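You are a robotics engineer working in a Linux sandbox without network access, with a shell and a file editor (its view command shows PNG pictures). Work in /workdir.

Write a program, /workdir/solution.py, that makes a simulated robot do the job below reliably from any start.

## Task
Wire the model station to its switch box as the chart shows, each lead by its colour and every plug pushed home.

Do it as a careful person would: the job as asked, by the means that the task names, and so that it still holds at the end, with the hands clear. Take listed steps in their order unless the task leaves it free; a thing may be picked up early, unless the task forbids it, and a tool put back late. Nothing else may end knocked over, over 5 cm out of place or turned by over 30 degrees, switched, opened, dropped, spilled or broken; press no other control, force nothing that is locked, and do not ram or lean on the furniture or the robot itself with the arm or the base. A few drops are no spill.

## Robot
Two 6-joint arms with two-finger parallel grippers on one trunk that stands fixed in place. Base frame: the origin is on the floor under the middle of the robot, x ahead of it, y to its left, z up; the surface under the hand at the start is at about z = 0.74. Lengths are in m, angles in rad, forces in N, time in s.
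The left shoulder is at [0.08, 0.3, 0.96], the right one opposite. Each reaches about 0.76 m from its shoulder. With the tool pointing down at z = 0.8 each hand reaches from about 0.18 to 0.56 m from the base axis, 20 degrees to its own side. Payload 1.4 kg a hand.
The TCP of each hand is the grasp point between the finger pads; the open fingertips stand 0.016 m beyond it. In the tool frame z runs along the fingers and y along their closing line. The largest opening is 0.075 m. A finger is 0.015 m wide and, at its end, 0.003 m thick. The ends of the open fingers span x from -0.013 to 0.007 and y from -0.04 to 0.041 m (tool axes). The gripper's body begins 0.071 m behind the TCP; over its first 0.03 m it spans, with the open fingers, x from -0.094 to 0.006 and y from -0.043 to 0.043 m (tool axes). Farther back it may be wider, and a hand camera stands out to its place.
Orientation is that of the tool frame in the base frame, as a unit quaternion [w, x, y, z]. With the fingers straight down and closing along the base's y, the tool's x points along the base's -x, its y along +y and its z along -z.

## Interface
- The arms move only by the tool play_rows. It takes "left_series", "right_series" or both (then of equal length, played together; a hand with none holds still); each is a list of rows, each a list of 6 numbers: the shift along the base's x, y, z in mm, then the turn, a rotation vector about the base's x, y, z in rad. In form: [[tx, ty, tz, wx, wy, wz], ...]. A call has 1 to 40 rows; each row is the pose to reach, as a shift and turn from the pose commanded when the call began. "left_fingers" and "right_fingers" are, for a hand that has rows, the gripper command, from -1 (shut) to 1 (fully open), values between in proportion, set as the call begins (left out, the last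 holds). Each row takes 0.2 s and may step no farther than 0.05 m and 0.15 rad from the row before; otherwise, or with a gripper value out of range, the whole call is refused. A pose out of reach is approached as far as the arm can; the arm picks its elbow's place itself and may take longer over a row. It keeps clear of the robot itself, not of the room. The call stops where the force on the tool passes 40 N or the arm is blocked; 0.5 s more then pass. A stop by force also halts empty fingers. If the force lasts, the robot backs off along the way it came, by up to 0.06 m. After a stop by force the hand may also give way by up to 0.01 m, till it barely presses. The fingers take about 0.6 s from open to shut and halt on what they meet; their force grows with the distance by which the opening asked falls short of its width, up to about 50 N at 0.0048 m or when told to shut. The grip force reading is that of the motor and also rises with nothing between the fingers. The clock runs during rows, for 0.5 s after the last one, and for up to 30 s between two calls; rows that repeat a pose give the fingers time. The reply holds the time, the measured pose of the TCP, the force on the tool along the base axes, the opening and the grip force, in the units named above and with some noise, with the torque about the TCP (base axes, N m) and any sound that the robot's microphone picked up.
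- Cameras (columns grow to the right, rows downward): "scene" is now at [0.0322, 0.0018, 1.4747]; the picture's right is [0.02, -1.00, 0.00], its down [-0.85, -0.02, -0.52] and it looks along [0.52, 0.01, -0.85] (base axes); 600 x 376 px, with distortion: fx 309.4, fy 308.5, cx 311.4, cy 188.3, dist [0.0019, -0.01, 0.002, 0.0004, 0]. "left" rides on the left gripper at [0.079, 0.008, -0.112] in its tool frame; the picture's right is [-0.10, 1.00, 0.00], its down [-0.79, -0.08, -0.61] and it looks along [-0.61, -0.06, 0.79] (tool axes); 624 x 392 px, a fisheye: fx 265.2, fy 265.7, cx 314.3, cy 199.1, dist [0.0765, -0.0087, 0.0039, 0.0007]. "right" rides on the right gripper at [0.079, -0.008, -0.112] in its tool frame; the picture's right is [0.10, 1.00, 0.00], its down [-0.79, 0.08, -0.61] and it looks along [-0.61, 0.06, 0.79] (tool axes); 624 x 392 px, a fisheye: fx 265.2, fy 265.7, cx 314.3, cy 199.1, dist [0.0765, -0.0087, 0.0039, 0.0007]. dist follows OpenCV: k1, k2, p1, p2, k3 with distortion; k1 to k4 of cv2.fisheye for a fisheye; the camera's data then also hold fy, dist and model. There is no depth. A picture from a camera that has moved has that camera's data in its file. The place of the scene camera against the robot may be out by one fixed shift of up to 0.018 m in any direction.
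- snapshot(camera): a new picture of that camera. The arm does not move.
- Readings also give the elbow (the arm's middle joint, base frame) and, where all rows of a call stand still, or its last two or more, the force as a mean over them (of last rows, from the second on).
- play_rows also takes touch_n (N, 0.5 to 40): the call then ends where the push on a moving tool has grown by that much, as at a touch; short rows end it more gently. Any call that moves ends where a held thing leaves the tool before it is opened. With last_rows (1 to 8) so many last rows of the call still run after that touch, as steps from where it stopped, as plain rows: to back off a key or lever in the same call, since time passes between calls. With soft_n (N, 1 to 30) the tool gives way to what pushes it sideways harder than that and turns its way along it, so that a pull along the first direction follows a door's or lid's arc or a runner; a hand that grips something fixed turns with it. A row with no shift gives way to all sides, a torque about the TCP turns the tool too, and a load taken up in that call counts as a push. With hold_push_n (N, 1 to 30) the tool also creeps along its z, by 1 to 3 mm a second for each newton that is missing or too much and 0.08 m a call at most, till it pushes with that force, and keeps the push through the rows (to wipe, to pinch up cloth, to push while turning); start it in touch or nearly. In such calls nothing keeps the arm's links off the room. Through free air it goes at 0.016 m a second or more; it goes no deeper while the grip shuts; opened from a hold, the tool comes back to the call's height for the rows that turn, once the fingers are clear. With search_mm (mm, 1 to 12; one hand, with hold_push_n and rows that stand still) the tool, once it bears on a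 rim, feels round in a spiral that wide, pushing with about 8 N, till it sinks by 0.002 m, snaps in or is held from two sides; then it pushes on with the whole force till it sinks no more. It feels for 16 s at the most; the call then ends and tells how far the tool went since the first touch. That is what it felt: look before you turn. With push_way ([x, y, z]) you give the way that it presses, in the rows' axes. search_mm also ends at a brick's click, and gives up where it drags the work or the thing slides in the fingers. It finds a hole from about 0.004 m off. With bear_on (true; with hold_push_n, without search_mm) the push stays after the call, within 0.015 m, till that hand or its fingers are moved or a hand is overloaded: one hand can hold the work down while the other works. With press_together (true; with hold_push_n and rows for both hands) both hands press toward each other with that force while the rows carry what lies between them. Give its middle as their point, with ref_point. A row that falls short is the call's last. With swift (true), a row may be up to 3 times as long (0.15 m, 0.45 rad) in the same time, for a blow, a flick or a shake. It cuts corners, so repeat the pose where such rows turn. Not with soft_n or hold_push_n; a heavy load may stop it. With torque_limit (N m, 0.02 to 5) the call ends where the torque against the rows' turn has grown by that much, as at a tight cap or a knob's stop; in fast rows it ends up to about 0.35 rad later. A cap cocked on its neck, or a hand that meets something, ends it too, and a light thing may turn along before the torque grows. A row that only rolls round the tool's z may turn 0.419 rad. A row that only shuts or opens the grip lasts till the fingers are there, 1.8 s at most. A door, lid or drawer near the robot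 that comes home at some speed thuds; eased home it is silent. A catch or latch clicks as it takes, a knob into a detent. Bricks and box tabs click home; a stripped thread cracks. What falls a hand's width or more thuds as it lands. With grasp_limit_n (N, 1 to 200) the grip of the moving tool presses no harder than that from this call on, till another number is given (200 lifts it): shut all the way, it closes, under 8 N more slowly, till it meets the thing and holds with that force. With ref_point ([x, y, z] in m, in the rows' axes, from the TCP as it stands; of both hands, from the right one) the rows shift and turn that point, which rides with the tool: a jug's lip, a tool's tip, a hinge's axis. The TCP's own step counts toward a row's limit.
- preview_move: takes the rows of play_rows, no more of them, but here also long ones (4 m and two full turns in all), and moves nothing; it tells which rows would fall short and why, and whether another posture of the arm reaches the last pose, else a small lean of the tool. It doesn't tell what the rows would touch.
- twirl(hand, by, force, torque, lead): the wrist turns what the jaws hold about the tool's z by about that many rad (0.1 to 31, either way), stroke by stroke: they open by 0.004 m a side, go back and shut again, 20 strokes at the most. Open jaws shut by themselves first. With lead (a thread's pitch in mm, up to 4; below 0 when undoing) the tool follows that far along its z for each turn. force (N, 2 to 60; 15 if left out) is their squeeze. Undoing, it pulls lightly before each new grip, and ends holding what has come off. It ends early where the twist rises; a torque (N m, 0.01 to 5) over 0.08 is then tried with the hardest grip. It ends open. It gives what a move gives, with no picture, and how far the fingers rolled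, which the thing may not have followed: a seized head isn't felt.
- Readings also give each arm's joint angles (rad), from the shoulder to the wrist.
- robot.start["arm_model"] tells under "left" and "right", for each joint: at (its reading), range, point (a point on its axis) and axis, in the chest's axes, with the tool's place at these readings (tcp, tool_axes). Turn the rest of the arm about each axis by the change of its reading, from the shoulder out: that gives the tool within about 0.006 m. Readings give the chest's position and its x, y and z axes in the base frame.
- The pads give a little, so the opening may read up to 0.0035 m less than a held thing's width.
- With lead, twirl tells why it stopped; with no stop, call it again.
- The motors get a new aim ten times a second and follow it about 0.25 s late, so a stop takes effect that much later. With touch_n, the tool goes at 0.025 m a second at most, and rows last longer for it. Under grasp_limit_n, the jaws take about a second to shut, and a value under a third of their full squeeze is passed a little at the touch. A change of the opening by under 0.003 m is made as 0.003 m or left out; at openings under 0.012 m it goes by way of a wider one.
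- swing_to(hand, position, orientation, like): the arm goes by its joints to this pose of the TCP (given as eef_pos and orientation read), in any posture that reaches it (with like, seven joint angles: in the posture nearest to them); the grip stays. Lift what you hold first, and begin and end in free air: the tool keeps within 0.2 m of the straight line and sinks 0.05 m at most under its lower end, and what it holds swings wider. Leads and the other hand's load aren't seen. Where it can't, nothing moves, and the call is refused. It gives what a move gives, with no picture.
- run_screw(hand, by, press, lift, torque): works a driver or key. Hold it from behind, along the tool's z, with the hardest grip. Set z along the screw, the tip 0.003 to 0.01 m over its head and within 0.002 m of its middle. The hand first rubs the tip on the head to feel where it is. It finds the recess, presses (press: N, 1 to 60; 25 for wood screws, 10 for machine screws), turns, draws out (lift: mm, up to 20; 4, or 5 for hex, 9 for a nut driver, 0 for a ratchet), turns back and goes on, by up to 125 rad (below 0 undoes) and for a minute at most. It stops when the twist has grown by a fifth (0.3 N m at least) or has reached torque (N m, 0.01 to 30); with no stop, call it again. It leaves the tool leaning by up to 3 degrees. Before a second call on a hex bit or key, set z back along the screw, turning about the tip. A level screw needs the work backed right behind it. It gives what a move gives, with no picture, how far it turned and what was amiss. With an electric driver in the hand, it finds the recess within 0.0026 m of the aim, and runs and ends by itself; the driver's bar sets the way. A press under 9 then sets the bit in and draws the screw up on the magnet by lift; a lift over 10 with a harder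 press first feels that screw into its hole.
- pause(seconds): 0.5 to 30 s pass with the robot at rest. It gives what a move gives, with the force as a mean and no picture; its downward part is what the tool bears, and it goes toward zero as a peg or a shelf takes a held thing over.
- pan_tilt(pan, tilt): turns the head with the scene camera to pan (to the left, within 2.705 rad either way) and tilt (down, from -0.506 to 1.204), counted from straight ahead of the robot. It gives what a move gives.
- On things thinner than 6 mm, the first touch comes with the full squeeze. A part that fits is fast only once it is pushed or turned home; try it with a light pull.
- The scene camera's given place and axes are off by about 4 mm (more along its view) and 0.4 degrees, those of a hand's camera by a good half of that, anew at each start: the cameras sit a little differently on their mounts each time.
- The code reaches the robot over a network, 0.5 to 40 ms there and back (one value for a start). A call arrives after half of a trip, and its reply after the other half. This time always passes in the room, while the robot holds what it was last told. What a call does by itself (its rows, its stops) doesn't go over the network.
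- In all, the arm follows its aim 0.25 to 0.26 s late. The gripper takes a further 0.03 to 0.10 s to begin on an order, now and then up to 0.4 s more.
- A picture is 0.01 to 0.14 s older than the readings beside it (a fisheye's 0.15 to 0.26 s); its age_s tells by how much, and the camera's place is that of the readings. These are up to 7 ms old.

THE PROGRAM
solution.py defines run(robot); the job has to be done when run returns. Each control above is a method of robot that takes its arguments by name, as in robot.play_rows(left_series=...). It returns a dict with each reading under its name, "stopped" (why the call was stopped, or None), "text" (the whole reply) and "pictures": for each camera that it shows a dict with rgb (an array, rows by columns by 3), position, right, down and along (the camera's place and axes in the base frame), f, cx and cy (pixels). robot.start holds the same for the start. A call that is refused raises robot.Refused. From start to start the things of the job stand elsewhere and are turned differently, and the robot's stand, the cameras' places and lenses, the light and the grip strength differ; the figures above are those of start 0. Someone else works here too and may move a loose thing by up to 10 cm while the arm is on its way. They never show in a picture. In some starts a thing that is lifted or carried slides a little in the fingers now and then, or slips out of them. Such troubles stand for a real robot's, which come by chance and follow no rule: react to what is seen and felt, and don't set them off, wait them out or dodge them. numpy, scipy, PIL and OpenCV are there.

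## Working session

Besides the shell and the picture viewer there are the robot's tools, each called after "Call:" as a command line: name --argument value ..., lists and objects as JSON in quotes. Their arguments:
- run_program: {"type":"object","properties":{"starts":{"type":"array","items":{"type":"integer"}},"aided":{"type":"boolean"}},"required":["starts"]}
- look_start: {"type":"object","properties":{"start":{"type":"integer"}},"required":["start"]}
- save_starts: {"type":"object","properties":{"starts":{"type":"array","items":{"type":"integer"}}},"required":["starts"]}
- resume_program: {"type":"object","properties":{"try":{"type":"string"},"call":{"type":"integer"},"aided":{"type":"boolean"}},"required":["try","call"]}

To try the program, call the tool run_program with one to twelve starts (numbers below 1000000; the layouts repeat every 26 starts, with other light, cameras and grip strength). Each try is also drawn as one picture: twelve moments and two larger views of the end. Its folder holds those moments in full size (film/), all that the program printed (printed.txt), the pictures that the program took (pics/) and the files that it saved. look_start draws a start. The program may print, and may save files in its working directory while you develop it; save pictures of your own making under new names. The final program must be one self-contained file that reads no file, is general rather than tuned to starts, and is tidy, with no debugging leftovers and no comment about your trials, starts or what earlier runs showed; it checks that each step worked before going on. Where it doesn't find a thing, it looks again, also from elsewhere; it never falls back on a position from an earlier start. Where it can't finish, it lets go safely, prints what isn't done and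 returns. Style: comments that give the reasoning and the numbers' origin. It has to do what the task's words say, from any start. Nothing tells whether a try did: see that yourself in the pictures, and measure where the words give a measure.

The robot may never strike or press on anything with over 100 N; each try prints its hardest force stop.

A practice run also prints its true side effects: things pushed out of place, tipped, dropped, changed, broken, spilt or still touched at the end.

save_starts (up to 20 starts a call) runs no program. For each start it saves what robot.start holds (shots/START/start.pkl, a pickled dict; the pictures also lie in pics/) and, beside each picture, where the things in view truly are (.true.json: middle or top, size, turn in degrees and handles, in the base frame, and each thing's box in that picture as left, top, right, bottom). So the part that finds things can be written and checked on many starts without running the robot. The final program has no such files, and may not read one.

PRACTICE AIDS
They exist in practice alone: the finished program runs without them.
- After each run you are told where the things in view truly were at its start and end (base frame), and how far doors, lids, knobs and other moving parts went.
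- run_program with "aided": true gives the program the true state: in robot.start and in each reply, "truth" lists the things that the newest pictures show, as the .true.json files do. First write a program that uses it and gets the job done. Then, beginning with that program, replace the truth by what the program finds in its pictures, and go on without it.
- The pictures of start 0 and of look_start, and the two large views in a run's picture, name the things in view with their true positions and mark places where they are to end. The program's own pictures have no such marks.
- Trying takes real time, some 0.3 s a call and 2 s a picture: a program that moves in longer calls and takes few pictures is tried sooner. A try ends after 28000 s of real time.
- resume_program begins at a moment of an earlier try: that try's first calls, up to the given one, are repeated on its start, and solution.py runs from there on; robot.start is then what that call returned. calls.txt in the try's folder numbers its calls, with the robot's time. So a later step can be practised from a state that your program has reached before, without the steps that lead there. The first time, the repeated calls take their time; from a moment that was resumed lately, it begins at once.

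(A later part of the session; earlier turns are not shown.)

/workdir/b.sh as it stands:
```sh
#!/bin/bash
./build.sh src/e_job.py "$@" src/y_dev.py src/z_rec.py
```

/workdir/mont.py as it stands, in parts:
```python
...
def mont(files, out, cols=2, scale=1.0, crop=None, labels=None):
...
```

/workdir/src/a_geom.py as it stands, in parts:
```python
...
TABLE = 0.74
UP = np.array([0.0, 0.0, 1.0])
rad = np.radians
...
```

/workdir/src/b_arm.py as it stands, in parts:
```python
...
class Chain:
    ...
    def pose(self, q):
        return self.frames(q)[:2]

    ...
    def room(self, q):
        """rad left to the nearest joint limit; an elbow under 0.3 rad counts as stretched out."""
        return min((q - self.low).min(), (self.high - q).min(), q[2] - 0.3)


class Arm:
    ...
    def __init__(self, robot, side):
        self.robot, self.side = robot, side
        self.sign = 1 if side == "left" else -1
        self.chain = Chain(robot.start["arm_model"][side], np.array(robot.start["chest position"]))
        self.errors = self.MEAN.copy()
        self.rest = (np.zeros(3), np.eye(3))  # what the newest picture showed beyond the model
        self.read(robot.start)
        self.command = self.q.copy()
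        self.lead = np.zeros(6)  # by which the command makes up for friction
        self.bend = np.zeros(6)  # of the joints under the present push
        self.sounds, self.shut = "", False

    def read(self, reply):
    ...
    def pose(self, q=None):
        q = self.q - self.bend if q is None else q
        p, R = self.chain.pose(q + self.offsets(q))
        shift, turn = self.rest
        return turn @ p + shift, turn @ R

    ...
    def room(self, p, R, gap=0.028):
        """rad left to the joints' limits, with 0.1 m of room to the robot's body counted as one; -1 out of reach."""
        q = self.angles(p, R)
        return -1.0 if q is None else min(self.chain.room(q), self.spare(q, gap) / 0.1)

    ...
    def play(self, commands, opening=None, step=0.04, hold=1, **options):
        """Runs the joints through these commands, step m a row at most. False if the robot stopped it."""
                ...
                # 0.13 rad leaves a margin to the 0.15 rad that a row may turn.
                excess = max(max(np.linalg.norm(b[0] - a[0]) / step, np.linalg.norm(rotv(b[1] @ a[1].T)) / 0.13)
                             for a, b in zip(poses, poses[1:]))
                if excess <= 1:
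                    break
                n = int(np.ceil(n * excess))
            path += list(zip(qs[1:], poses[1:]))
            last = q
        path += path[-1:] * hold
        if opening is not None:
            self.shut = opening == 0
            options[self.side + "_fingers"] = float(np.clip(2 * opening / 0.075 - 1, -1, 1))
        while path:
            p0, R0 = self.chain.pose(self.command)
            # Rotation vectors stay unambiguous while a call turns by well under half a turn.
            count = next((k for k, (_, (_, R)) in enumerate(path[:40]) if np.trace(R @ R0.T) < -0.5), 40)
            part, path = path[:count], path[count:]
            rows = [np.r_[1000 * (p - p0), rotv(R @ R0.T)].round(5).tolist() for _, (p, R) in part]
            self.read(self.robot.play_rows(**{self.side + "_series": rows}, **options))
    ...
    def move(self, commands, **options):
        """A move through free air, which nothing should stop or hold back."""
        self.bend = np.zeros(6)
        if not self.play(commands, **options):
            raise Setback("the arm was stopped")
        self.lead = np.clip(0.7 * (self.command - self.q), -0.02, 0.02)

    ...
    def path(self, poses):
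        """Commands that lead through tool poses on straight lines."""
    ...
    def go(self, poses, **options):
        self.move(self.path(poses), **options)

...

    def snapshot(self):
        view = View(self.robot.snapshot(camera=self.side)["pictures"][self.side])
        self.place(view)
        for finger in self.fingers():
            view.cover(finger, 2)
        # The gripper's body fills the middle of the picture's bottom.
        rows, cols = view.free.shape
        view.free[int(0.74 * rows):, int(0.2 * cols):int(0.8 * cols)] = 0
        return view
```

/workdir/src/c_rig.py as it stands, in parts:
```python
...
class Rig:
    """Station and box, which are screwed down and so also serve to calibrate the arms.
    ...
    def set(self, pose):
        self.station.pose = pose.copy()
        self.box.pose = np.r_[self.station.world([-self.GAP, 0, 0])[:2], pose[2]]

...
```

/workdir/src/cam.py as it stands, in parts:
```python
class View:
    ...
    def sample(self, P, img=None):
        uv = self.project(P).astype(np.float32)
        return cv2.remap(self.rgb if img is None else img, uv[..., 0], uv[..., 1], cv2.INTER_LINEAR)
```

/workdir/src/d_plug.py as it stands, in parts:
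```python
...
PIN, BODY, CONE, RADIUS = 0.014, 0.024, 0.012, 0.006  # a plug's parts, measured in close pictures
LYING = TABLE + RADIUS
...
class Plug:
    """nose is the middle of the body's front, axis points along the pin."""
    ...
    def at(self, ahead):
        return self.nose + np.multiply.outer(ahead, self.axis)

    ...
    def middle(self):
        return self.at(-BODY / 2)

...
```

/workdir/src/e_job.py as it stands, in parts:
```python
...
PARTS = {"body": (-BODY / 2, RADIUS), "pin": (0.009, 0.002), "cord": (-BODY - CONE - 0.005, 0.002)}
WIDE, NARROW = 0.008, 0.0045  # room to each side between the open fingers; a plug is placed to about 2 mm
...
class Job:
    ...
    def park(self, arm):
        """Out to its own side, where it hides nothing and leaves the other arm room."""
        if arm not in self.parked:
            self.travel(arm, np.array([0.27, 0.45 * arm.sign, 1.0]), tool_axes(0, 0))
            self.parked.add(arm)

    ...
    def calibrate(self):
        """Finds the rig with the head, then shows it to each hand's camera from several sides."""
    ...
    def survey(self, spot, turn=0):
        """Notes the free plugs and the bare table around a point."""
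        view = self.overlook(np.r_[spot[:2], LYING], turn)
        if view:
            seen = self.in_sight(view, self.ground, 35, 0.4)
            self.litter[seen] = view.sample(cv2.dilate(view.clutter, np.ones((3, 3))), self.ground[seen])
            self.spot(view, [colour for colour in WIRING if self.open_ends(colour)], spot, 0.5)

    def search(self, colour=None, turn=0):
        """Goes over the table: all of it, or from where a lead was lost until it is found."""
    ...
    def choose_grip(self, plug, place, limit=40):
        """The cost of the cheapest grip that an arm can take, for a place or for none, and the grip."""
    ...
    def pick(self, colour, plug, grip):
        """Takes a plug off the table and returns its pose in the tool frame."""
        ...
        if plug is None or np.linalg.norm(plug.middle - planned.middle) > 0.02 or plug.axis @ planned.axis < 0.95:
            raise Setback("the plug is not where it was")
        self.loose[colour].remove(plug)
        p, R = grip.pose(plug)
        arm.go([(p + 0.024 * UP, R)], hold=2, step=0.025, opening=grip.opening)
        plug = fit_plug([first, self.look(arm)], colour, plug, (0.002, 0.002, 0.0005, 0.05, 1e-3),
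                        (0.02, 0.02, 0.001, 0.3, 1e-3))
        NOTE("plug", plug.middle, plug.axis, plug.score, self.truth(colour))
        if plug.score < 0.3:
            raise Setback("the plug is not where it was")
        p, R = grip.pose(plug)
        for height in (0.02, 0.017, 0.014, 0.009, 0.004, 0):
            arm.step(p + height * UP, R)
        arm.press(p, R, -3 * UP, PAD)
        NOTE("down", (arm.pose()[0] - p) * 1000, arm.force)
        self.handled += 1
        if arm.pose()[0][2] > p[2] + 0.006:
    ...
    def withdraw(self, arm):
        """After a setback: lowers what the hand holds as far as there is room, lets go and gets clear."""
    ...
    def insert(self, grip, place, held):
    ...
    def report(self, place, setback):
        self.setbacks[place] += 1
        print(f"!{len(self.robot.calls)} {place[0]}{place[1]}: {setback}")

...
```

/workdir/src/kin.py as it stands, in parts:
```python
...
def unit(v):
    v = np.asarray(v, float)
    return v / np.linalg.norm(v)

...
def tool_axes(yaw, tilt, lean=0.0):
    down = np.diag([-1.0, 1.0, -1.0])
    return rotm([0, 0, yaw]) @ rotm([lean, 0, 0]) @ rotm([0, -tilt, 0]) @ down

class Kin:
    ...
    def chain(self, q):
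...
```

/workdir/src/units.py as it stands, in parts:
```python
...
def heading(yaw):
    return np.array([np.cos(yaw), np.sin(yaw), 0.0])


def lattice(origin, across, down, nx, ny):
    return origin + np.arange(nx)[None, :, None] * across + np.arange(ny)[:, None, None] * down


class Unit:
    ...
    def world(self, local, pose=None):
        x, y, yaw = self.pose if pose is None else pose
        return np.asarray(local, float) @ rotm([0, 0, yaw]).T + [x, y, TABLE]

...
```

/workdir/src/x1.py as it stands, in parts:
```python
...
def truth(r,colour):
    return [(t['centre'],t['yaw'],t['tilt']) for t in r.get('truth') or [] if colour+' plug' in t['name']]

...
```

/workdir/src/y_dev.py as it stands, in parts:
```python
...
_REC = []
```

View /workdir/runs/016_start13/film.png

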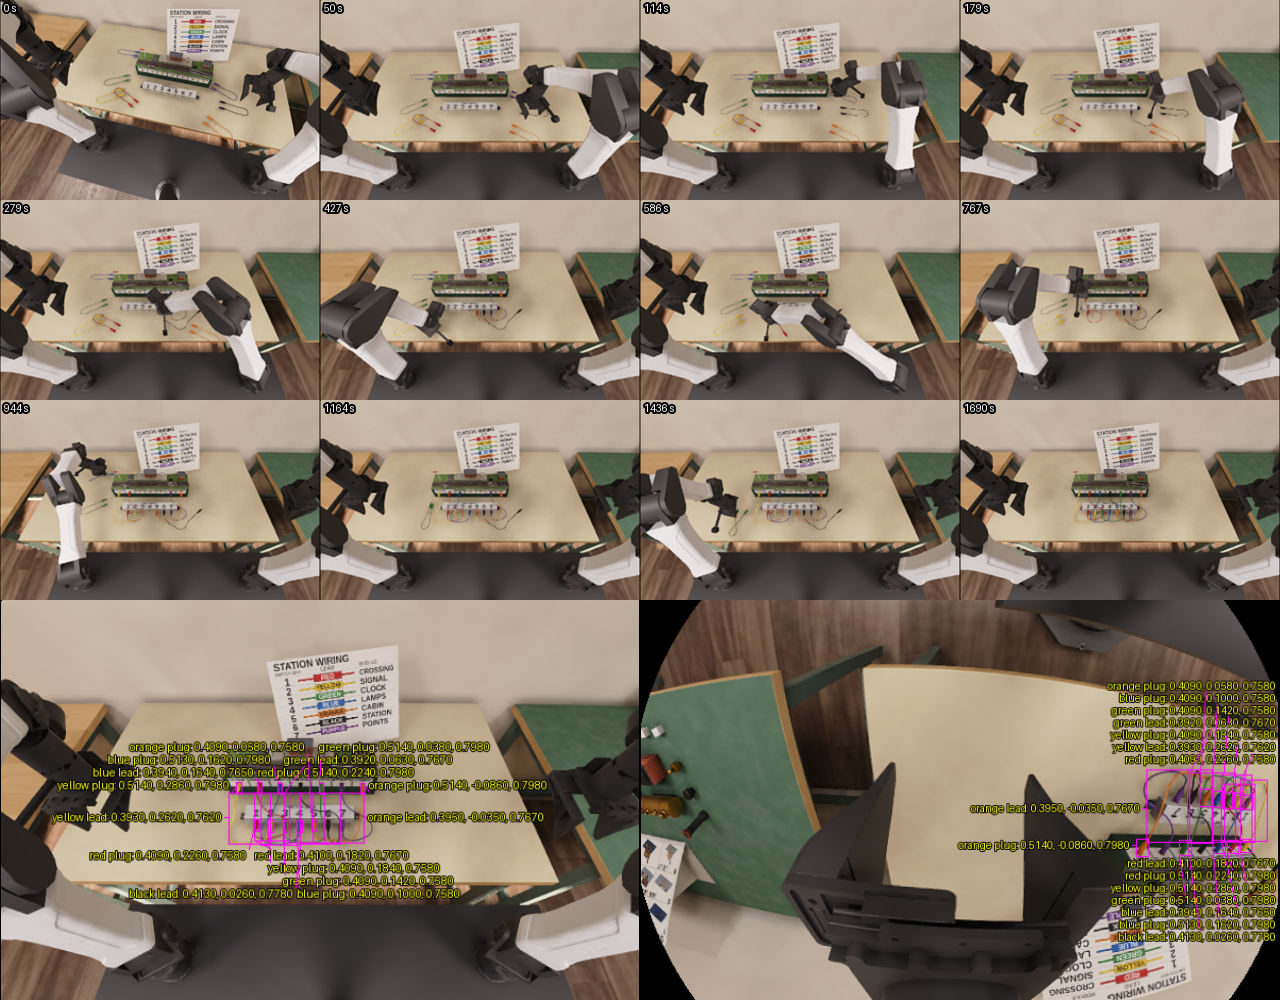

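View /workdir/runs/016_start19/film.png

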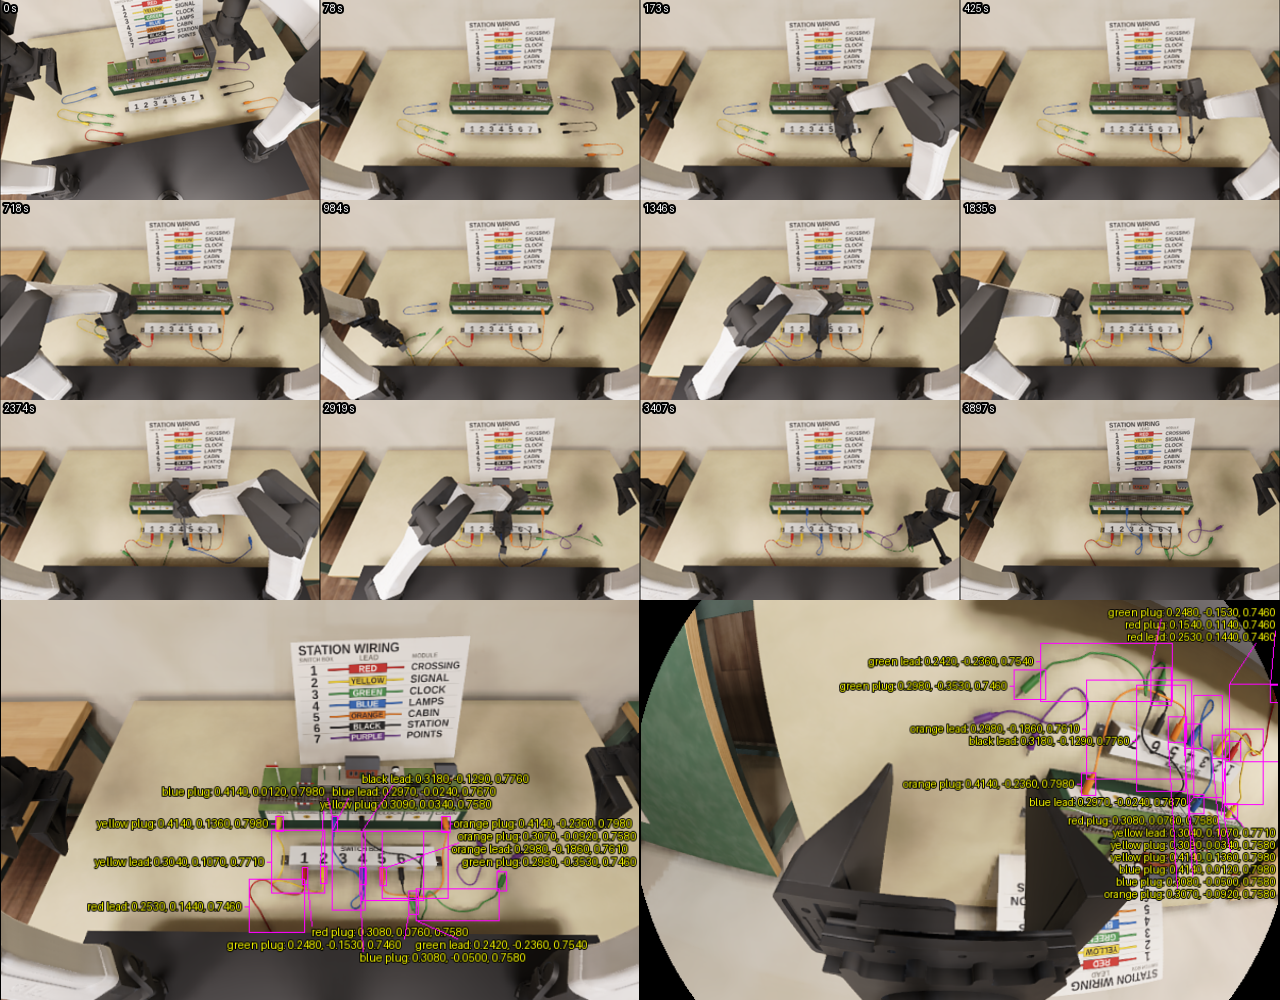

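```bash
cd /workdir && cat t36.py | head -40; ls v | head -40
```

```text
from dv import *
ims=[]
P=[]
for s in range(26):
    st=pickle.load(open(f'shots/{s}/start.pkl','rb'))
    v=View(st['pictures']['scene'])
    class R_: start=st
    rig=Rig([None,None]) if s==0 else rig
    pose,sc=rig.locate(v); rig.set(pose); P.append(pose)
    pts=rig.box.world(lattice(np.array([0.27,0.46,0]),np.array([0,-0.0024,0]),np.array([-0.0024,0,0]),384,190))
    im=(255*(v.sample(v.rgb,pts)[...,::-1]/255)**.8).astype(np.uint8).copy()
    for sg in (1,-1):
        cv2.rectangle(im,(int((.46-sg*.24)/.0024),int((.27-.07)/.0024)),(int((.46-sg*.13)/.0024),int((.27+.07)/.0024)),(255,255,255),1)
    ims.append(im)
pickle.dump(P,open('poses.pkl','wb'))
mont(ims[:24],'v/a.png',4,1,labels=list(range(26)))
a.png
b.png
```

```bash
cd /workdir && cat > t42.py <<'E'
from dv import *
P=pickle.load(open('poses.pkl','rb'))
ims=[]
rig=Rig([None,None])
S=[int(a) for a in sys.argv[1:]]
for s in S:
    st=pickle.load(open(f'shots/{s}/start.pkl','rb'))
    v=View(st['pictures']['scene']); rig.set(P[s])
    pts=rig.box.world(lattice(np.array([0.30,0.46,0]),np.array([0,-0.002,0]),np.array([-0.002,0,0]),460,250))
    im=(255*(v.sample(v.rgb,pts)[...,::-1]/255)**.8).astype(np.uint8).copy()
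    ims.append(im)
mont(ims,'v/a.png',3,1,labels=S)
E
python t42.py 0 2 3 4 8 10 14 16 17 18 19 21
```

```text
(no output)
```

View /workdir/v/a.png

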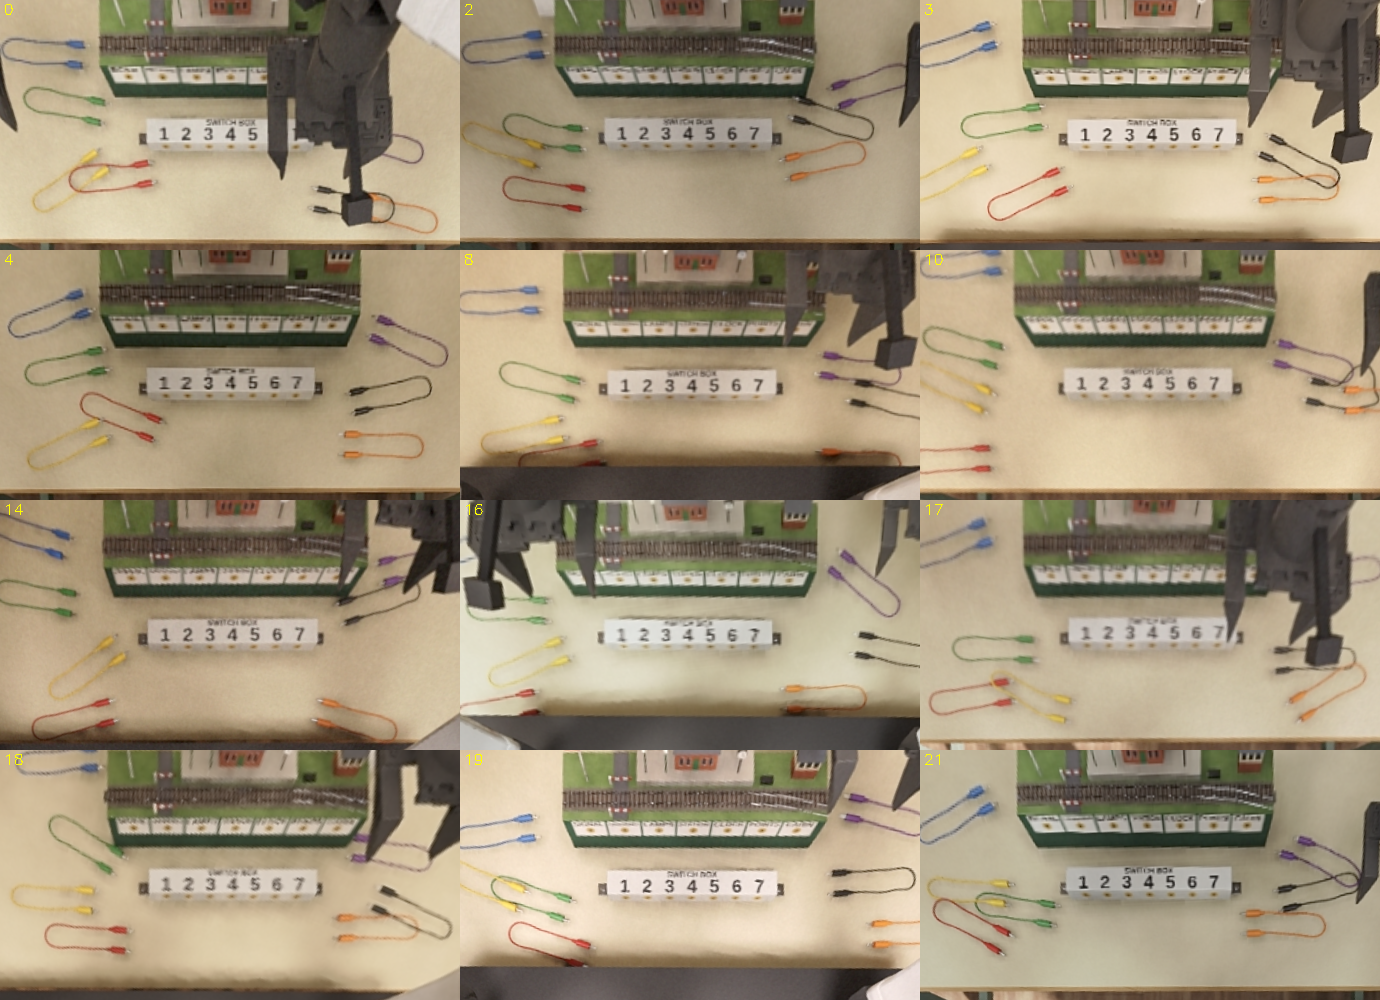

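```bash
cd /workdir && grep -E "spot red|grip \(red" runs/016_start19/dev.txt | head -12 | cut -c1-220; grep -E "^[0-9]+ plug" runs/016_start19/dev.txt | sed -n 8,12p | cut -c1-220; tail -30 runs/016_start19/printed.txt | cut -c1-200
```

```text
33 spot red ()
35 spot red ()
37 spot red ()
39 spot red ()
41 spot red (([0.2420 0.1569 0.7460] -112 0.68 -1 0) ([0.2052 0.1717 0.7459] -110 0.46 -1 10.4))
43 spot red (([0.2417 0.1535 0.7461] -112 0.61 -1 0))
46 spot red ()
48 spot red (([0.2434 0.1518 0.7460] -112 0.87 0 0))
50 spot red (([0.2420 0.1513 0.7460] -111 0.84 0 0) ([0.2052 0.1658 0.7460] -112 0.6 0 12))
52 spot red (([0.2429 0.1484 0.7460] -112 0.84 0 0) ([0.2058 0.1626 0.7460] -112 0.49 0 12))
62 spot red ()
64 spot red ()
502 plug [0.3202 0.2914 0.7467] [-0.4549 -0.8905 0.0003] 0.5989 (([0.3060 0.3020 0.7460] 90) ([0.3430 0.2860 0.7460] 90))
660 plug [0.2875 0.3713 0.7477] [0.5437 0.8393 0.0001] 0.7774 (([0.2720 0.3810 0.7480] 85) ([0.2820 0.1740 0.7480] 83))
738 plug [0.2893 0.1627 0.7466] [0.5919 -0.8060 -0.0002] 0.8623 (([0.3090 0.0340 0.7580] 90) ([0.2820 0.1740 0.7480] 83))
784 plug [0.4523 0.2497 0.7458] [0.0825 -0.9966 -0.0002] 0.7579 (([0.4410 0.2680 0.7460] 90) ([0.4800 0.2730 0.7460] 90))
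951 plug [0.3875 0.2695 0.7453] [0.7033 0.7108 -0.0002] 0.8299 (([0.3760 0.2840 0.7460] 90) ([0.2900 0.2150 0.7480] 83))
 is out of this grip's reach
!2030 purple0: the socket is out of this grip's reach
!2053 red1: the arm was stopped
!2056 red1: the arm was stopped
!2064 red1: the arm was stopped
!2126 red1: the arm was stopped
!2471 green0: the pin does not find the hole
!2511 green0: the socket is out of this grip's reach
!2681 green0: the pin does not find the hole
!2744 purple0: the socket is out of this grip's reach
!2779 red1: no free plug in sight
!2934 green0: the pin does not find the hole
!seated 9 unsure set() missing {('green', 1), ('purple', 1), ('green', 0), ('red', 1), ('purple', 0)} 30 34 3038
```

```bash
cd /workdir && cat > t43.py <<'E'
import re,sys,glob,pickle,numpy as np
P=pickle.load(open('poses.pkl','rb'))
run=sys.argv[1]
for d in sorted(glob.glob(f'runs/{run}_start*'),key=lambda d:int(d.split('start')[1])):
    s=int(d.split('start')[1]); bx=P[s%26][:2]-[0.109,0]
    L=open(d+'/dev.txt').read().split('\n')
    out=[]
    for col in sys.argv[2:]:
        last=None; before=None; state=0
        for l in L:
            m=re.match(r'(\d+) spot '+col+r' (.*)',l)
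            if m:
                pl=[(float(a)-bx[0],float(b)-bx[1],int(y),float(sc)) for a,b,y,sc in re.findall(r'\[([-\d.]+) ([-\d.]+) [\d.]+\] (-?\d+) ([\d.]+)',m.group(2))]
                pl=[p for p in pl if p[3]>0.5]
                if state==0 and len(pl)>=2: last=pl
                if state==2 and pl:
                    out.append(f"{col[:3]} g{g} tw{tw} -> "+"(%d,%d,%d)"%(pl[0][0]*1000,pl[0][1]*1000,pl[0][2])); break
            m=re.match(r'(\d+) grip \(\w+ \d\) '+col+r' .*\] (True|False) \[([-\d.]+) ([-\d.]+)',l)
            if m and state<2:
                gp=(float(m.group(3))-bx[0],float(m.group(4))-bx[1]); state=1
                if last:
                    o=sorted(last,key=lambda p:np.hypot(p[0]-gp[0],p[1]-gp[1]))
                    g="(%d,%d,%d)"%(o[0][0]*1000,o[0][1]*1000,o[0][2]); tw="(%d,%d,%d)"%(o[1][0]*1000,o[1][1]*1000,o[1][2])
                else: g=tw='?'
            if state==1 and ' lay ' in l or state==1 and l.startswith('!'): state=0
            if state==1 and ' eased ' in l: state=2
    print(s,'box %.3f %.3f'%tuple(bx),' | '.join(out))
E
python t43.py 016 red orange; python t43.py 016 yellow black;  python t43.py 016 green blue purple
```

```text
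0 box 0.415 0.017 red g(1,272,-37) tw(-63,190,-14) -> (0,273,-8) | ora g(-117,-285,77) tw(-85,-297,80) -> (-71,-273,-61)
2 box 0.425 0.103 red g(-32,207,22) tw(-70,223,20) -> (-71,224,53) | ora g(32,-330,-78) tw(-48,-250,169) -> (-47,-158,-128)
3 box 0.377 -0.058 red g(-93,190,-61) tw(-50,281,-35) -> (-46,272,35)
4 box 0.431 0.002 red g(-27,92,-59) tw(-107,30,-91) -> (-111,31,-65) | ora g(-110,-260,84) tw(-62,-298,39) -> (-79,-199,-73)
8 box 0.325 -0.060 red g(-95,211,-81) tw(-134,204,-81) -> (-132,217,-16)
10 box 0.405 0.101 red g(-123,323,-90) tw(-83,324,-89) -> (-67,303,62) | ora g(-61,-331,7) tw(-81,-205,59) -> (-75,-199,-22)
13 box 0.425 0.098 red g(-172,-14,152) tw(-108,-15,34) -> (-117,16,44) | ora g(-127,-225,64) tw(-90,-239,64) -> (-76,-223,-55)
14 box 0.371 -0.094 red g(-37,191,21) tw(-79,228,21) -> (-74,234,50) | ora g(-118,-202,74) tw(-156,-188,73) -> (-184,-174,178)
16 box 0.319 0.055 red g(-105,320,-77) tw(-143,311,-77) -> (-177,283,147) | ora g? tw? -> (-18,-24,-170)
17 box 0.419 -0.050 red g(-94,288,-83) tw(-55,294,-82) -> (-54,290,18) | ora g(-130,-305,122) tw(-95,-286,119) -> (-78,-256,-63)
19 box 0.317 -0.065 red g(-75,215,-112) tw(-112,229,-112) -> (-147,217,179)
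21 box 0.469 0.096 red g(-109,327,-118) tw(-78,299,-117) -> (-84,273,21) | ora g(-98,-252,104) tw(-52,-250,91) -> (-68,-210,-49)
0 box 0.415 0.017 yel g(33,188,21) tw(2,233,36) -> (-11,226,36) | bla g(-106,-194,77) tw(-27,-243,52) -> (-26,-234,-17)
2 box 0.425 0.103 yel g(-3,212,60) tw(-14,166,92) -> (-19,147,108) | bla g(-112,-200,75) tw(15,-380,0) -> (-36,-295,-51)
3 box 0.377 -0.058 yel g(-57,349,-62) tw(-22,367,-63) -> (-44,302,60)
4 box 0.431 0.002 yel g(-88,255,-65) tw(-51,273,-65) -> (-45,254,44)
8 box 0.325 -0.060 yel g(-88,277,-77) tw(-48,287,-75) -> (-33,273,31) | bla g(-8,-314,77) tw(30,-322,77) -> (0,-282,-48)
10 box 0.405 0.101 yel g(-2,335,-115) tw(33,318,-115) -> (5,288,50) | bla g(-4,-324,75) tw(25,-334,70) -> (3,-318,-63)
13 box 0.425 0.098 yel g(-77,279,-53) tw(-78,280,-51) -> (-41,285,48) | bla g(-13,-300,85) tw(25,-302,83) -> (3,-283,-49)
14 box 0.371 -0.094 bla g(41,-259,107) tw(79,-248,107) -> (40,-237,-13)
16 box 0.319 0.055 bla g(0,-336,83) tw(38,-341,83) -> (7,-305,-53)
17 box 0.419 -0.050 yel g(-53,154,168) tw(-44,169,143) -> (-35,161,138) | bla g(-40,-257,95) tw(0,-257,91) -> (-10,-231,-43)
19 box 0.317 -0.065 yel g(5,355,-112) tw(42,344,-116) -> (-27,227,-54) | bla g(5,-291,93) tw(44,-289,94) -> (13,-270,-39)
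21 box 0.469 0.096 yel g(-59,295,-84) tw(21,311,-74) -> (-27,191,28) | bla g(-23,-233,75) tw(7,-243,42) -> (-37,-234,-64)
0 box 0.415 0.017 gre g(20,311,-133) tw(65,217,-117) -> (32,202,22) | pur g(22,-256,76) tw(60,-266,76) -> (48,-257,1)
2 box 0.425 0.103 gre g(-78,130,-77) tw(35,241,4) -> (27,234,34) | blu g(173,299,-84) tw(212,303,-83) -> (5,264,73) | pur g(-66,-248,-12) tw(16,-266,-32) -> (16,-266,-32)
3 box 0.377 -0.058 gre g(-15,282,-102) tw(67,248,-81) -> (23,251,39) | blu g(183,340,-72) tw(220,352,-71) -> (4,257,59) | pur g(148,-300,102) tw(187,-292,102) -> (45,-295,-46)
4 box 0.431 0.002 gre g(-63,234,-1) tw(0,236,-33) -> (-2,226,35) | blu g(161,289,-70) tw(199,302,-70) -> (20,251,56) | pur g(114,-284,69) tw(151,-299,69) -> (43,-297,-41)
8 box 0.325 -0.060 gre g(120,348,-62) tw(56,318,-78) -> (4,274,52) | blu g(123,370,-110) tw(203,329,-88) -> (-16,242,59)
10 box 0.405 0.101 gre g(68,293,-130) tw(74,261,-141) -> (22,239,46) | blu g(303,297,-86) tw(264,296,-86) -> (57,231,38) | pur g(70,-263,76) tw(108,-273,76) -> (63,-268,-23)
13 box 0.425 0.098 gre g(-20,269,-17) tw(-27,305,10) -> (-87,211,77) | blu g(242,307,-89) tw(282,308,-89) -> (-1,269,63) | pur g(104,-244,71) tw(141,-258,71) -> (61,-266,-26)
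14 box 0.371 -0.094 blu g(192,316,-111) tw(228,301,-111) -> (25,186,32) | pur g(153,-327,103) tw(114,-336,102) -> (78,-305,-45)
16 box 0.319 0.055 blu g(136,366,-94) tw(237,360,-61) -> (78,-123,-54) | pur g(156,-276,55) tw(189,-299,55) -> (71,-287,-36)
17 box 0.419 -0.050 blu g(-75,235,-1) tw(30,243,-32) -> (28,247,48) | pur g(115,-325,101) tw(154,-317,101) -> (40,-301,-46)
19 box 0.317 -0.065 blu g(-42,-293,-9) tw(-65,-35,75) -> (-82,-174,-40)
21 box 0.469 0.096 gre g(-36,143,113) tw(-37,146,113) -> (-50,162,115) | blu g(172,346,-60) tw(206,366,-60) -> (-19,243,63) | pur g(90,-258,75) tw(120,-294,73) -> (33,-300,-45)
```

```bash
cd /workdir && df -h . | tail -1; du -sh runs
cat > t44.py <<'E'
from dv import *
exec(open('src/e_job.py').read())
P=pickle.load(open('poses.pkl','rb'))
NOTE=lambda *a:None
for s,col,x,y,yaw in [(8,'red',.191,.144,-81),(16,'red',.176,.366,-77),(19,'red',.205,.164,-112),(14,'orange',.215,-.282,73),(8,'orange',.172,-.33,85),(16,'orange',.2,-.15,85)]:
    class R_: start=pickle.load(open(f'shots/{s}/start.pkl','rb'))
    j=Job(R_); j.rig.set(P[s]-[0.008,0,0])
    a=heading(rad(yaw)); pl=Plug(np.array([x,y,LYING])+a*BODY/2,a)
    pl.crowding={(part,m):0 for part in PARTS for m in (WIDE,NARROW)}
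    c,g=j.choose_grip(pl,(col,0))
    print(s,col,round(c,1),g and (g.arm.side,np.degrees([g.tilt,g.lean,g.skew]),g.part,g.direct))
print(j.arms[0].chain.low,j.arms[0].chain.high)
E
python t44.py; for s in 8 16; do grep -E "^[0-9]+ spot (orange|red) \(\(" runs/016_start$s/dev.txt | head -8 | cut -c1-150; done
```

```text
/dev/vda        252G  1.7G   80G   3% /
231M	runs
8 red 3.6 ('left', array([  0., -20.,   0.]), 'body', True)
16 red 99 None
19 red 2.3 ('left', array([  0., -10.,  20.]), 'body', True)
14 orange 0.6 ('right', array([15.,  0., 10.]), 'body', True)
8 orange 99 None
16 orange 1.5 ('right', array([ 0., 10.,  0.]), 'body', True)
[-2.5831 -1.5359  0.0349 -1.5359  0.0349 -2.0595] [3.0194 2.0595 3.0543 1.5359 3.1067 2.0595]
33 spot orange (([0.2191 -0.3195 0.7460] 88 0.53 0 12))
35 spot orange (([0.2178 -0.3179 0.7460] 89 0.44 0 12))
43 spot red (([0.2306 0.1558 0.7460] -81 0.74 -1 0) ([0.1918 0.1479 0.7460] -80 0.47 -1 12))
50 spot red (([0.2331 0.1544 0.7460] -81 0.95 0 2.2) ([0.1950 0.1478 0.7460] -86 0.41 -1 10.4))
52 spot red (([0.2323 0.1516 0.7460] -81 0.95 0 0) ([0.1934 0.1447 0.7461] -80 0.52 0 12))
54 spot red (([0.2331 0.1492 0.7460] -80 0.88 0 0) ([0.1936 0.1424 0.7460] -81 0.48 0 12))
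137 spot orange (([0.2195 -0.3167 0.7460] 88 0.45 1 12))
139 spot orange (([0.2181 -0.3173 0.7460] 89 0.4 1 12))
33 spot orange (([0.2470 -0.1472 0.7460] 94 0.8 0 0))
35 spot orange (([0.2470 -0.1464 0.7460] 95 0.75 0 0))
37 spot orange (([0.2503 -0.1459 0.7460] 96 0.73 0 0))
44 spot orange (([0.2480 -0.1481 0.7460] 95 0.83 -1 0))
52 spot red (([0.2125 0.3760 0.7460] -77 0.89 0 0) ([0.1738 0.3669 0.7460] -76 0.65 0 12))
55 spot orange (([0.2495 -0.1483 0.7460] 95 0.68 0 0))
78 spot orange (([0.2883 -0.1768 0.7460] 80 0.69 1 0))
80 spot orange (([0.2889 -0.1804 0.7461] 79 0.68 -1 0))
```

```bash
cd /workdir && cat > src/z_rec.py <<'E'


import pickle as _pk, traceback as _tb
np.set_printoptions(precision=4, suppress=True, linewidth=200)
CAP = 2400
class _Cap(BaseException): pass
class _Rec:
    def __init__(s, robot):
        s.robot, s.calls, s.start, s.Refused, s.n, s.last = robot, [], robot.start, robot.Refused, 0, robot.start
    def __getattr__(s, name):
        def call(**k):
            r = getattr(s.robot, name)(**k)
            d = dict(r)
            if d.get("pictures"):
                for c, p in d["pictures"].items():
                    cv2.imwrite(f"im{len(s.calls):05d}.webp", np.asarray(p["rgb"], np.uint8)[..., ::-1], [cv2.IMWRITE_WEBP_QUALITY, 101])
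                d["pictures"] = {c: {**p, "rgb": None} for c, p in d["pictures"].items()}
            s.calls.append((name, k, d))
            if name == 'snapshot': s.last = r
            if (r.get("time_s") or 0) > CAP: raise _Cap()
            return r
        return call
_run = run
def run(robot):
    rec = _Rec(robot); _REC.append(rec)
    import sys, io
    out, sys.stdout = sys.stdout, open("dev.txt", "w")
    try:
        _run(rec)
    except _Cap:
        print("!CAP")
    except Exception:
        print(_tb.format_exc()); raise
    finally:
        sys.stdout.close(); sys.stdout = out
        print("".join(l for l in open("dev.txt") if l.startswith("!"))[-120:])
        _pk.dump((dict(robot.start), rec.calls, globals().get("LOG")), open("log.pkl", "wb"))
E
python - <<'E'
import re
s=open('/workdir/dv.py').read()
s=s.replace("""    st,C,L=pickle.load(open(d+'/log.pkl','rb'))
    return st,C,L""","""    st,C,L=pickle.load(open(d+'/log.pkl','rb'))
    for i,c in enumerate(C):
        for p in (c[2].get('pictures') or {}).values(): p['file']=f'{d}/im{i:05d}.webp'
    return st,C,L""").replace("d=sorted(glob.glob(f'runs/{run}*'))[-1]","d=sorted(glob.glob(f'runs/{run}') or glob.glob(f'runs/{run}*'))[-1]").replace("'rgb':cv2.imdecode(p['rgb'],1)}","'rgb':cv2.imread(p['file'])[...,::-1] if p['rgb'] is None else cv2.imdecode(p['rgb'],1)}")
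open('/workdir/dv.py','w').write(s)
s=open('/workdir/src/b_arm.py').read()
s=s.replace('''        self.sounds, self.shut = "", False
''','''        self.sounds, self.shut, self.still = "", False, True
''')
s=s.replace('''        path += path[-1:] * hold
''','''        path += path[-1:] * hold
        self.still = hold >= 2
''')
s=s.replace('''    def snapshot(self):
''','''    def snapshot(self):
        if not self.still:  # the arm trails by 0.26 s, and a picture is up to 0.26 s older than the readings
            self.play([self.command], hold=2)
''')
open('/workdir/src/b_arm.py','w').write(s)
E
cat > src/x2.py <<'E'


def run(robot):
    j = Job(robot)
    j.calibrate()
    arm = j.arms[1]
    # what is the commanded pose after a true shortfall, and after swing_to?
    j.park(arm)
    def show(tag): NOTE(tag, arm.chain.pose(arm.command)[0], arm.chain.pose(arm.q)[0], [l for l in arm.reply["text"].split("\n") if not l.startswith(("left", "right_", "chest", "head", "time"))])
    show("parked")
    p, R = arm.chain.pose(arm.command)
    arm.read(robot.play_rows(right_series=[[0, 0, 30 * k, 0, 0, 0] for k in (1, 2, 3, 4, 5, 6, 7, 7, 7)])); show("up")
    arm.read(robot.play_rows(right_series=[[0, 0, -30 * k, 0, 0, 0] for k in (1, 2, 3, 4, 4, 4)])); show("down120")
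    from scipy.spatial.transform import Rotation
    try:
        arm.read(robot.swing_to(hand="right", position=p.tolist(), orientation=np.roll(Rotation.from_matrix(R).as_quat(), 1).tolist())); show("swing")
        arm.play([arm.command], hold=3); show("still")
        arm.read(robot.swing_to(hand="right", position=p.tolist(), orientation=np.roll(Rotation.from_matrix(R).as_quat(), 1).tolist())); show("swing")
        arm.read(robot.swing_to(hand="right", position=p.tolist(), orientation=np.roll(Rotation.from_matrix(R).as_quat(), 1).tolist())); show("swing")
    except robot.Refused as e:
        NOTE("refused", str(e))
    q = arm.command
    arm.move([q + 0.1, q], hold=2); show("again")
    arm.move([q - 0.1, q], hold=2); show("again")
    j.search()
    for colour, berth in (("purple", (0.08, -0.29)), ("orange", (-0.07, -0.24)), ("blue", (-0.09, 0.16)), ("yellow", (0.13, 0.27)), ("red", (0.0, 0.3))):
      try:
        j.colour = colour
        if j.loose[colour]: j.survey(j.loose[colour][0].middle)
        opts = [(*j.choose_grip(pl, (colour, 0)), pl) for pl in j.loose[colour] if pl.score > 0.4]
        if not opts: continue
        cost, grip, plug = min(opts, key=lambda o: o[0])
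        if grip is None: continue
        twin = next((o for o in j.loose[colour] if o is not plug), plug)
        arm = grip.arm
        NOTE("grip", colour, arm.side, grip.part, np.degrees([grip.tilt, grip.lean, grip.skew]), grip.direct, plug.middle, twin.middle)
        held = j.pick(colour, plug, grip)
        def scene(tag):
            r = robot.snapshot(camera="scene"); NOTE(tag, arm.pose()[0], arm.gap, j.truth(colour))
        home = j.home(colour, 0)
        T = j.rig.box.world([*berth, 0])
        way = unit(T - home.at(-0.08) + 0.018 * UP)
        R = tool_axes(0, rad(35))
        a = np.r_[max(min(twin.middle[0] + 0.04, 0.55), 0.32), twin.middle[1], TABLE + 0.34]
        b = T + 0.026 * way + [0.06, 0, 0.34]
        p0, R0 = arm.pose()
        NOTE("rooms", arm.room(p0 + 0.1 * UP, R0), arm.room(a, R), arm.room(b, R))
        arm.go([(p0 + 0.03 * UP, R0), (a, R)], step=0.025, hold=3); scene("up")
        arm.go([(b, R)], step=0.02, hold=6); scene("over")
        c = home.at(-0.04) + 0.07 * UP
        poses = [(np.r_[b[:2] + (c - b)[:2] * u, b[2] + (c - b)[2] * w], R) for u, w in ((0, 0.16), (0.25, 0.26), (0.5, 0.42), (0.75, 0.65), (1, 1))]
        arm.go(poses[:3], step=0.015); scene("half")
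        arm.go(poses[3:], step=0.015); scene("down")
        NOTE("aimed", T, np.degrees(np.arctan2(way[1], way[0])))
        if grip.direct: j.insert(grip, (colour, 0), held)
        else: j.withdraw(arm)
        j.survey(T)
      except Setback as e:
        j.report((colour, 0), e); j.withdraw(arm)
E
sed -i 's/        if plug.score < 0.3:$/        if plug.score < 0.05:/' src/e_job.py; ./b.sh src/x2.py
```

```text
(no output)
```

Call:
run_program --starts '[16,8,21,0]' --aided true

```text
start 16: the program crashed; ended at 61 s after 39 calls; force stops 0; side effects: none; picture: runs/017_start16/film.png
truly, at the start (base frame, m): red lead middle [0.195, 0.453, 0.743]; red plug middle [0.192, 0.361, 0.746], turned -175.0 degrees; red plug middle [0.232, 0.368, 0.746], turned 17.0 degrees; yellow lead middle [0.28, 0.39, 0.743]; yellow plug middle [0.297, 0.3, 0.746], turned 27.0 degrees; yellow plug middle [0.333, 0.315, 0.746], turned -176.0 degrees; green lead middle [0.4, 0.435, 0.743]; green plug middle [0.375, 0.347, 0.746], turned 170.0 degrees; green plug middle [0.415, 0.344, 0.746], turned 170.0 degrees; blue lead middle [0.528, 0.468, 0.743]; orange lead middle [0.226, -0.243, 0.743]; orange plug middle [0.203, -0.154, 0.746], turned 10.0 degrees; orange plug middle [0.243, -0.153, 0.746], turned 10.0 degrees; black lead middle [0.313, -0.382, 0.743]; black plug middle [0.309, -0.289, 0.746], turned 165.0 degrees; black plug middle [0.348, -0.296, 0.746], turned 160.0 degrees
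truly, at the end (base frame, m): red lead middle [0.195, 0.453, 0.743]; red plug middle [0.192, 0.361, 0.746], turned -175.0 degrees; red plug middle [0.232, 0.368, 0.746], turned 17.0 degrees; yellow lead middle [0.28, 0.39, 0.743]; yellow plug middle [0.297, 0.3, 0.746], turned 27.0 degrees; yellow plug middle [0.333, 0.315, 0.746], turned -176.0 degrees; green lead middle [0.4, 0.435, 0.743]; green plug middle [0.375, 0.347, 0.746], turned 170.0 degrees; green plug middle [0.415, 0.344, 0.746], turned 170.0 degrees; blue lead middle [0.528, 0.468, 0.743]; blue plug middle [0.545, 0.378, 0.746], turned 27.0 degrees; blue plug middle [0.581, 0.393, 0.746], turned 51.0 degrees; orange lead middle [0.226, -0.243, 0.743]; orange plug middle [0.203, -0.154, 0.746], turned 10.0 degrees; orange plug middle [0.243, -0.153, 0.746], turned 10.0 degrees; black lead middle [0.313, -0.382, 0.743]

Traceback (most recent call last):
  File "solution.py", line 1823, in run
    _run(rec)
    ~~~~^^^^^
  File "solution.py", line 1734, in run
    arm.move([q + 0.1, q], hold=2); show("again")
    ~~~~~~~~^^^^^^^^^^^^^^^^^^^^^^
  File "solution.py", line 312, in move
    raise Setback("the arm was stopped")
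<run_path>.Setback: the arm was stopped

start 8: the program ran to its end; ended at 532 s after 333 calls; force stops 0; side effects: none; picture: runs/017_start8/film.png
truly, at the start (base frame, m): red lead middle [0.2, 0.232, 0.743]; red plug middle [0.195, 0.14, 0.746], turned -177.0 degrees; red plug middle [0.235, 0.146, 0.746], turned 15.0 degrees; yellow lead middle [0.243, 0.305, 0.743]; yellow plug middle [0.242, 0.213, 0.746], turned 16.0 degrees; yellow plug middle [0.281, 0.221, 0.746], turned 174.0 degrees; green lead middle [0.366, 0.272, 0.743]; green plug middle [0.321, 0.191, 0.746], turned 157.0 degrees; green plug middle [0.36, 0.18, 0.746], turned 157.0 degrees; blue lead middle [0.515, 0.352, 0.743]; blue plug middle [0.496, 0.262, 0.746], turned 5.0 degrees; blue plug middle [0.536, 0.263, 0.746], turned 29.0 degrees; orange lead middle [0.195, -0.408, 0.743]; orange plug middle [0.177, -0.318, 0.746], turned 6.0 degrees; orange plug middle [0.217, -0.319, 0.746], turned 6.0 degrees; black lead middle [0.312, -0.468, 0.743]
truly, at the end (base frame, m): red lead middle [0.248, 0.157, 0.752]; red plug middle [0.342, 0.249, 0.749], turned -100.0 degrees; red plug middle [0.306, 0.076, 0.758], turned 79.0 degrees; yellow lead middle [0.316, 0.123, 0.75]; yellow plug middle [0.444, 0.197, 0.746], turned 112.0 degrees; yellow plug middle [0.307, 0.034, 0.758], turned -72.0 degrees; green lead middle [0.366, 0.272, 0.743]; green plug middle [0.321, 0.191, 0.746], turned 150.0 degrees; green plug middle [0.36, 0.18, 0.746], turned 131.0 degrees; blue lead middle [0.202, -0.004, 0.745]; blue plug middle [0.308, -0.05, 0.758], turned -91.0 degrees; blue plug middle [0.246, 0.103, 0.746], turned 135.0 degrees; orange lead middle [0.224,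 -0.176, 0.75]; orange plug middle [0.275, -0.297, 0.746], turned 37.0 degrees; orange plug middle [0.308, -0.092, 0.758], turned -97.0 degrees; black lead middle [0.312, -0.468, 0.743]
!68 purple0: the plug is not where it was
!258 yellow0: the arm was stopped

start 21: the program crashed; ended at 55 s after 37 calls; force stops 0; side effects: none; picture: runs/017_start21/film.png
truly, at the start (base frame, m): red lead middle [0.43, 0.482, 0.743]; red plug middle [0.369, 0.412, 0.746], turned 148.0 degrees; red plug middle [0.404, 0.393, 0.746], turned 152.0 degrees; yellow lead middle [0.489, 0.489, 0.743]; yellow plug middle [0.461, 0.402, 0.746], turned -15.0 degrees; yellow plug middle [0.5, 0.396, 0.746], turned 17.0 degrees; green lead middle [0.456, 0.396, 0.743]; green plug middle [0.42, 0.311, 0.746], turned 11.0 degrees; green plug middle [0.459, 0.304, 0.746], turned 158.0 degrees; blue lead middle [0.624, 0.515, 0.743]; blue plug middle [0.65, 0.426, 0.746], turned 33.0 degrees; blue plug middle [0.685, 0.446, 0.746], turned 57.0 degrees; orange lead middle [0.419, -0.193, 0.743]; orange plug middle [0.399, -0.104, 0.746], turned 10.0 degrees; orange plug middle [0.439, -0.103, 0.746], turned 5.0 degrees; black lead middle [0.49, -0.259, 0.743]
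truly, at the end (base frame, m): red lead middle [0.43, 0.482, 0.743]; red plug middle [0.369, 0.412, 0.746], turned 148.0 degrees; red plug middle [0.404, 0.393, 0.746], turned 152.0 degrees; yellow lead middle [0.489, 0.489, 0.743]; yellow plug middle [0.461, 0.402, 0.746], turned -15.0 degrees; yellow plug middle [0.5, 0.396, 0.746], turned 17.0 degrees; green lead middle [0.456, 0.396, 0.743]; green plug middle [0.42, 0.311, 0.746], turned 11.0 degrees; green plug middle [0.459, 0.304, 0.746], turned 158.0 degrees; blue lead middle [0.624, 0.515, 0.743]; blue plug middle [0.65, 0.426, 0.746], turned 33.0 degrees; blue plug middle [0.685, 0.446, 0.746], turned 57.0 degrees; orange lead middle [0.419, -0.193, 0.743]; orange plug middle [0.399, -0.104, 0.746], turned 10.0 degrees; orange plug middle [0.439, -0.103, 0.746], turned 5.0 degrees; black lead middle [0.49, -0.259, 0.743]

Traceback (most recent call last):
  File "solution.py", line 1823, in run
    _run(rec)
    ~~~~^^^^^
  File "solution.py", line 1734, in run
    arm.move([q + 0.1, q], hold=2); show("again")
    ~~~~~~~~^^^^^^^^^^^^^^^^^^^^^^
  File "solution.py", line 312, in move
    raise Setback("the arm was stopped")
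<run_path>.Setback: the arm was stopped

start 0: the program ran to its end; ended at 353 s after 223 calls; force stops 0; side effects: none; picture: runs/017_start0/film.png
truly, at the start (base frame, m): red lead middle [0.363, 0.259, 0.746]; red plug middle [0.353, 0.167, 0.746], turned 11.0 degrees; red plug middle [0.392, 0.174, 0.746], turned 11.0 degrees; yellow lead middle [0.341, 0.337, 0.743]; yellow plug middle [0.376, 0.252, 0.746], turned 36.0 degrees; yellow plug middle [0.408, 0.274, 0.746], turned -153.0 degrees; green lead middle [0.514, 0.352, 0.743]; green plug middle [0.474, 0.268, 0.746], turned 160.0 degrees; green plug middle [0.513, 0.26, 0.746], turned 161.0 degrees; blue lead middle [0.614, 0.391, 0.743]; blue plug middle [0.585, 0.304, 0.746], turned -2.0 degrees; blue plug middle [0.625, 0.3, 0.746], turned 23.0 degrees; orange lead middle [0.29, -0.355, 0.743]; orange plug middle [0.29, -0.263, 0.746], turned 156.0 degrees; orange plug middle [0.329, -0.272, 0.746], turned -8.0 degrees; black lead middle [0.309, -0.266, 0.745]
truly, at the end (base frame, m): red lead middle [0.349, 0.186, 0.746]; red plug middle [0.437, 0.286, 0.746], turned -41.0 degrees; red plug middle [0.409, 0.126, 0.758], turned -87.0 degrees; yellow lead middle [0.344, 0.177, 0.75]; yellow plug middle [0.374, 0.257, 0.746], turned -51.0 degrees; yellow plug middle [0.413, 0.239, 0.746], turned -20.0 degrees; green lead middle [0.514, 0.352, 0.743]; green plug middle [0.474, 0.268, 0.746], turned 160.0 degrees; green plug middle [0.513, 0.26, 0.746], turned 161.0 degrees; blue lead middle [0.614, 0.391, 0.743]; blue plug middle [0.585, 0.304, 0.746], turned -2.0 degrees; blue plug middle [0.625, 0.3, 0.746], turned 23.0 degrees; orange lead middle [0.361, -0.123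, 0.756]; orange plug middle [0.409, -0.042, 0.758], turned 177.0 degrees; orange plug middle [0.373, -0.262, 0.75], turned -22.0 degrees; black lead middle [0.368, -0.073, 0.744]
!81 purple0: out of reach
!146 blue0: the plug is not where it was
!164 yellow0: out of reach
```

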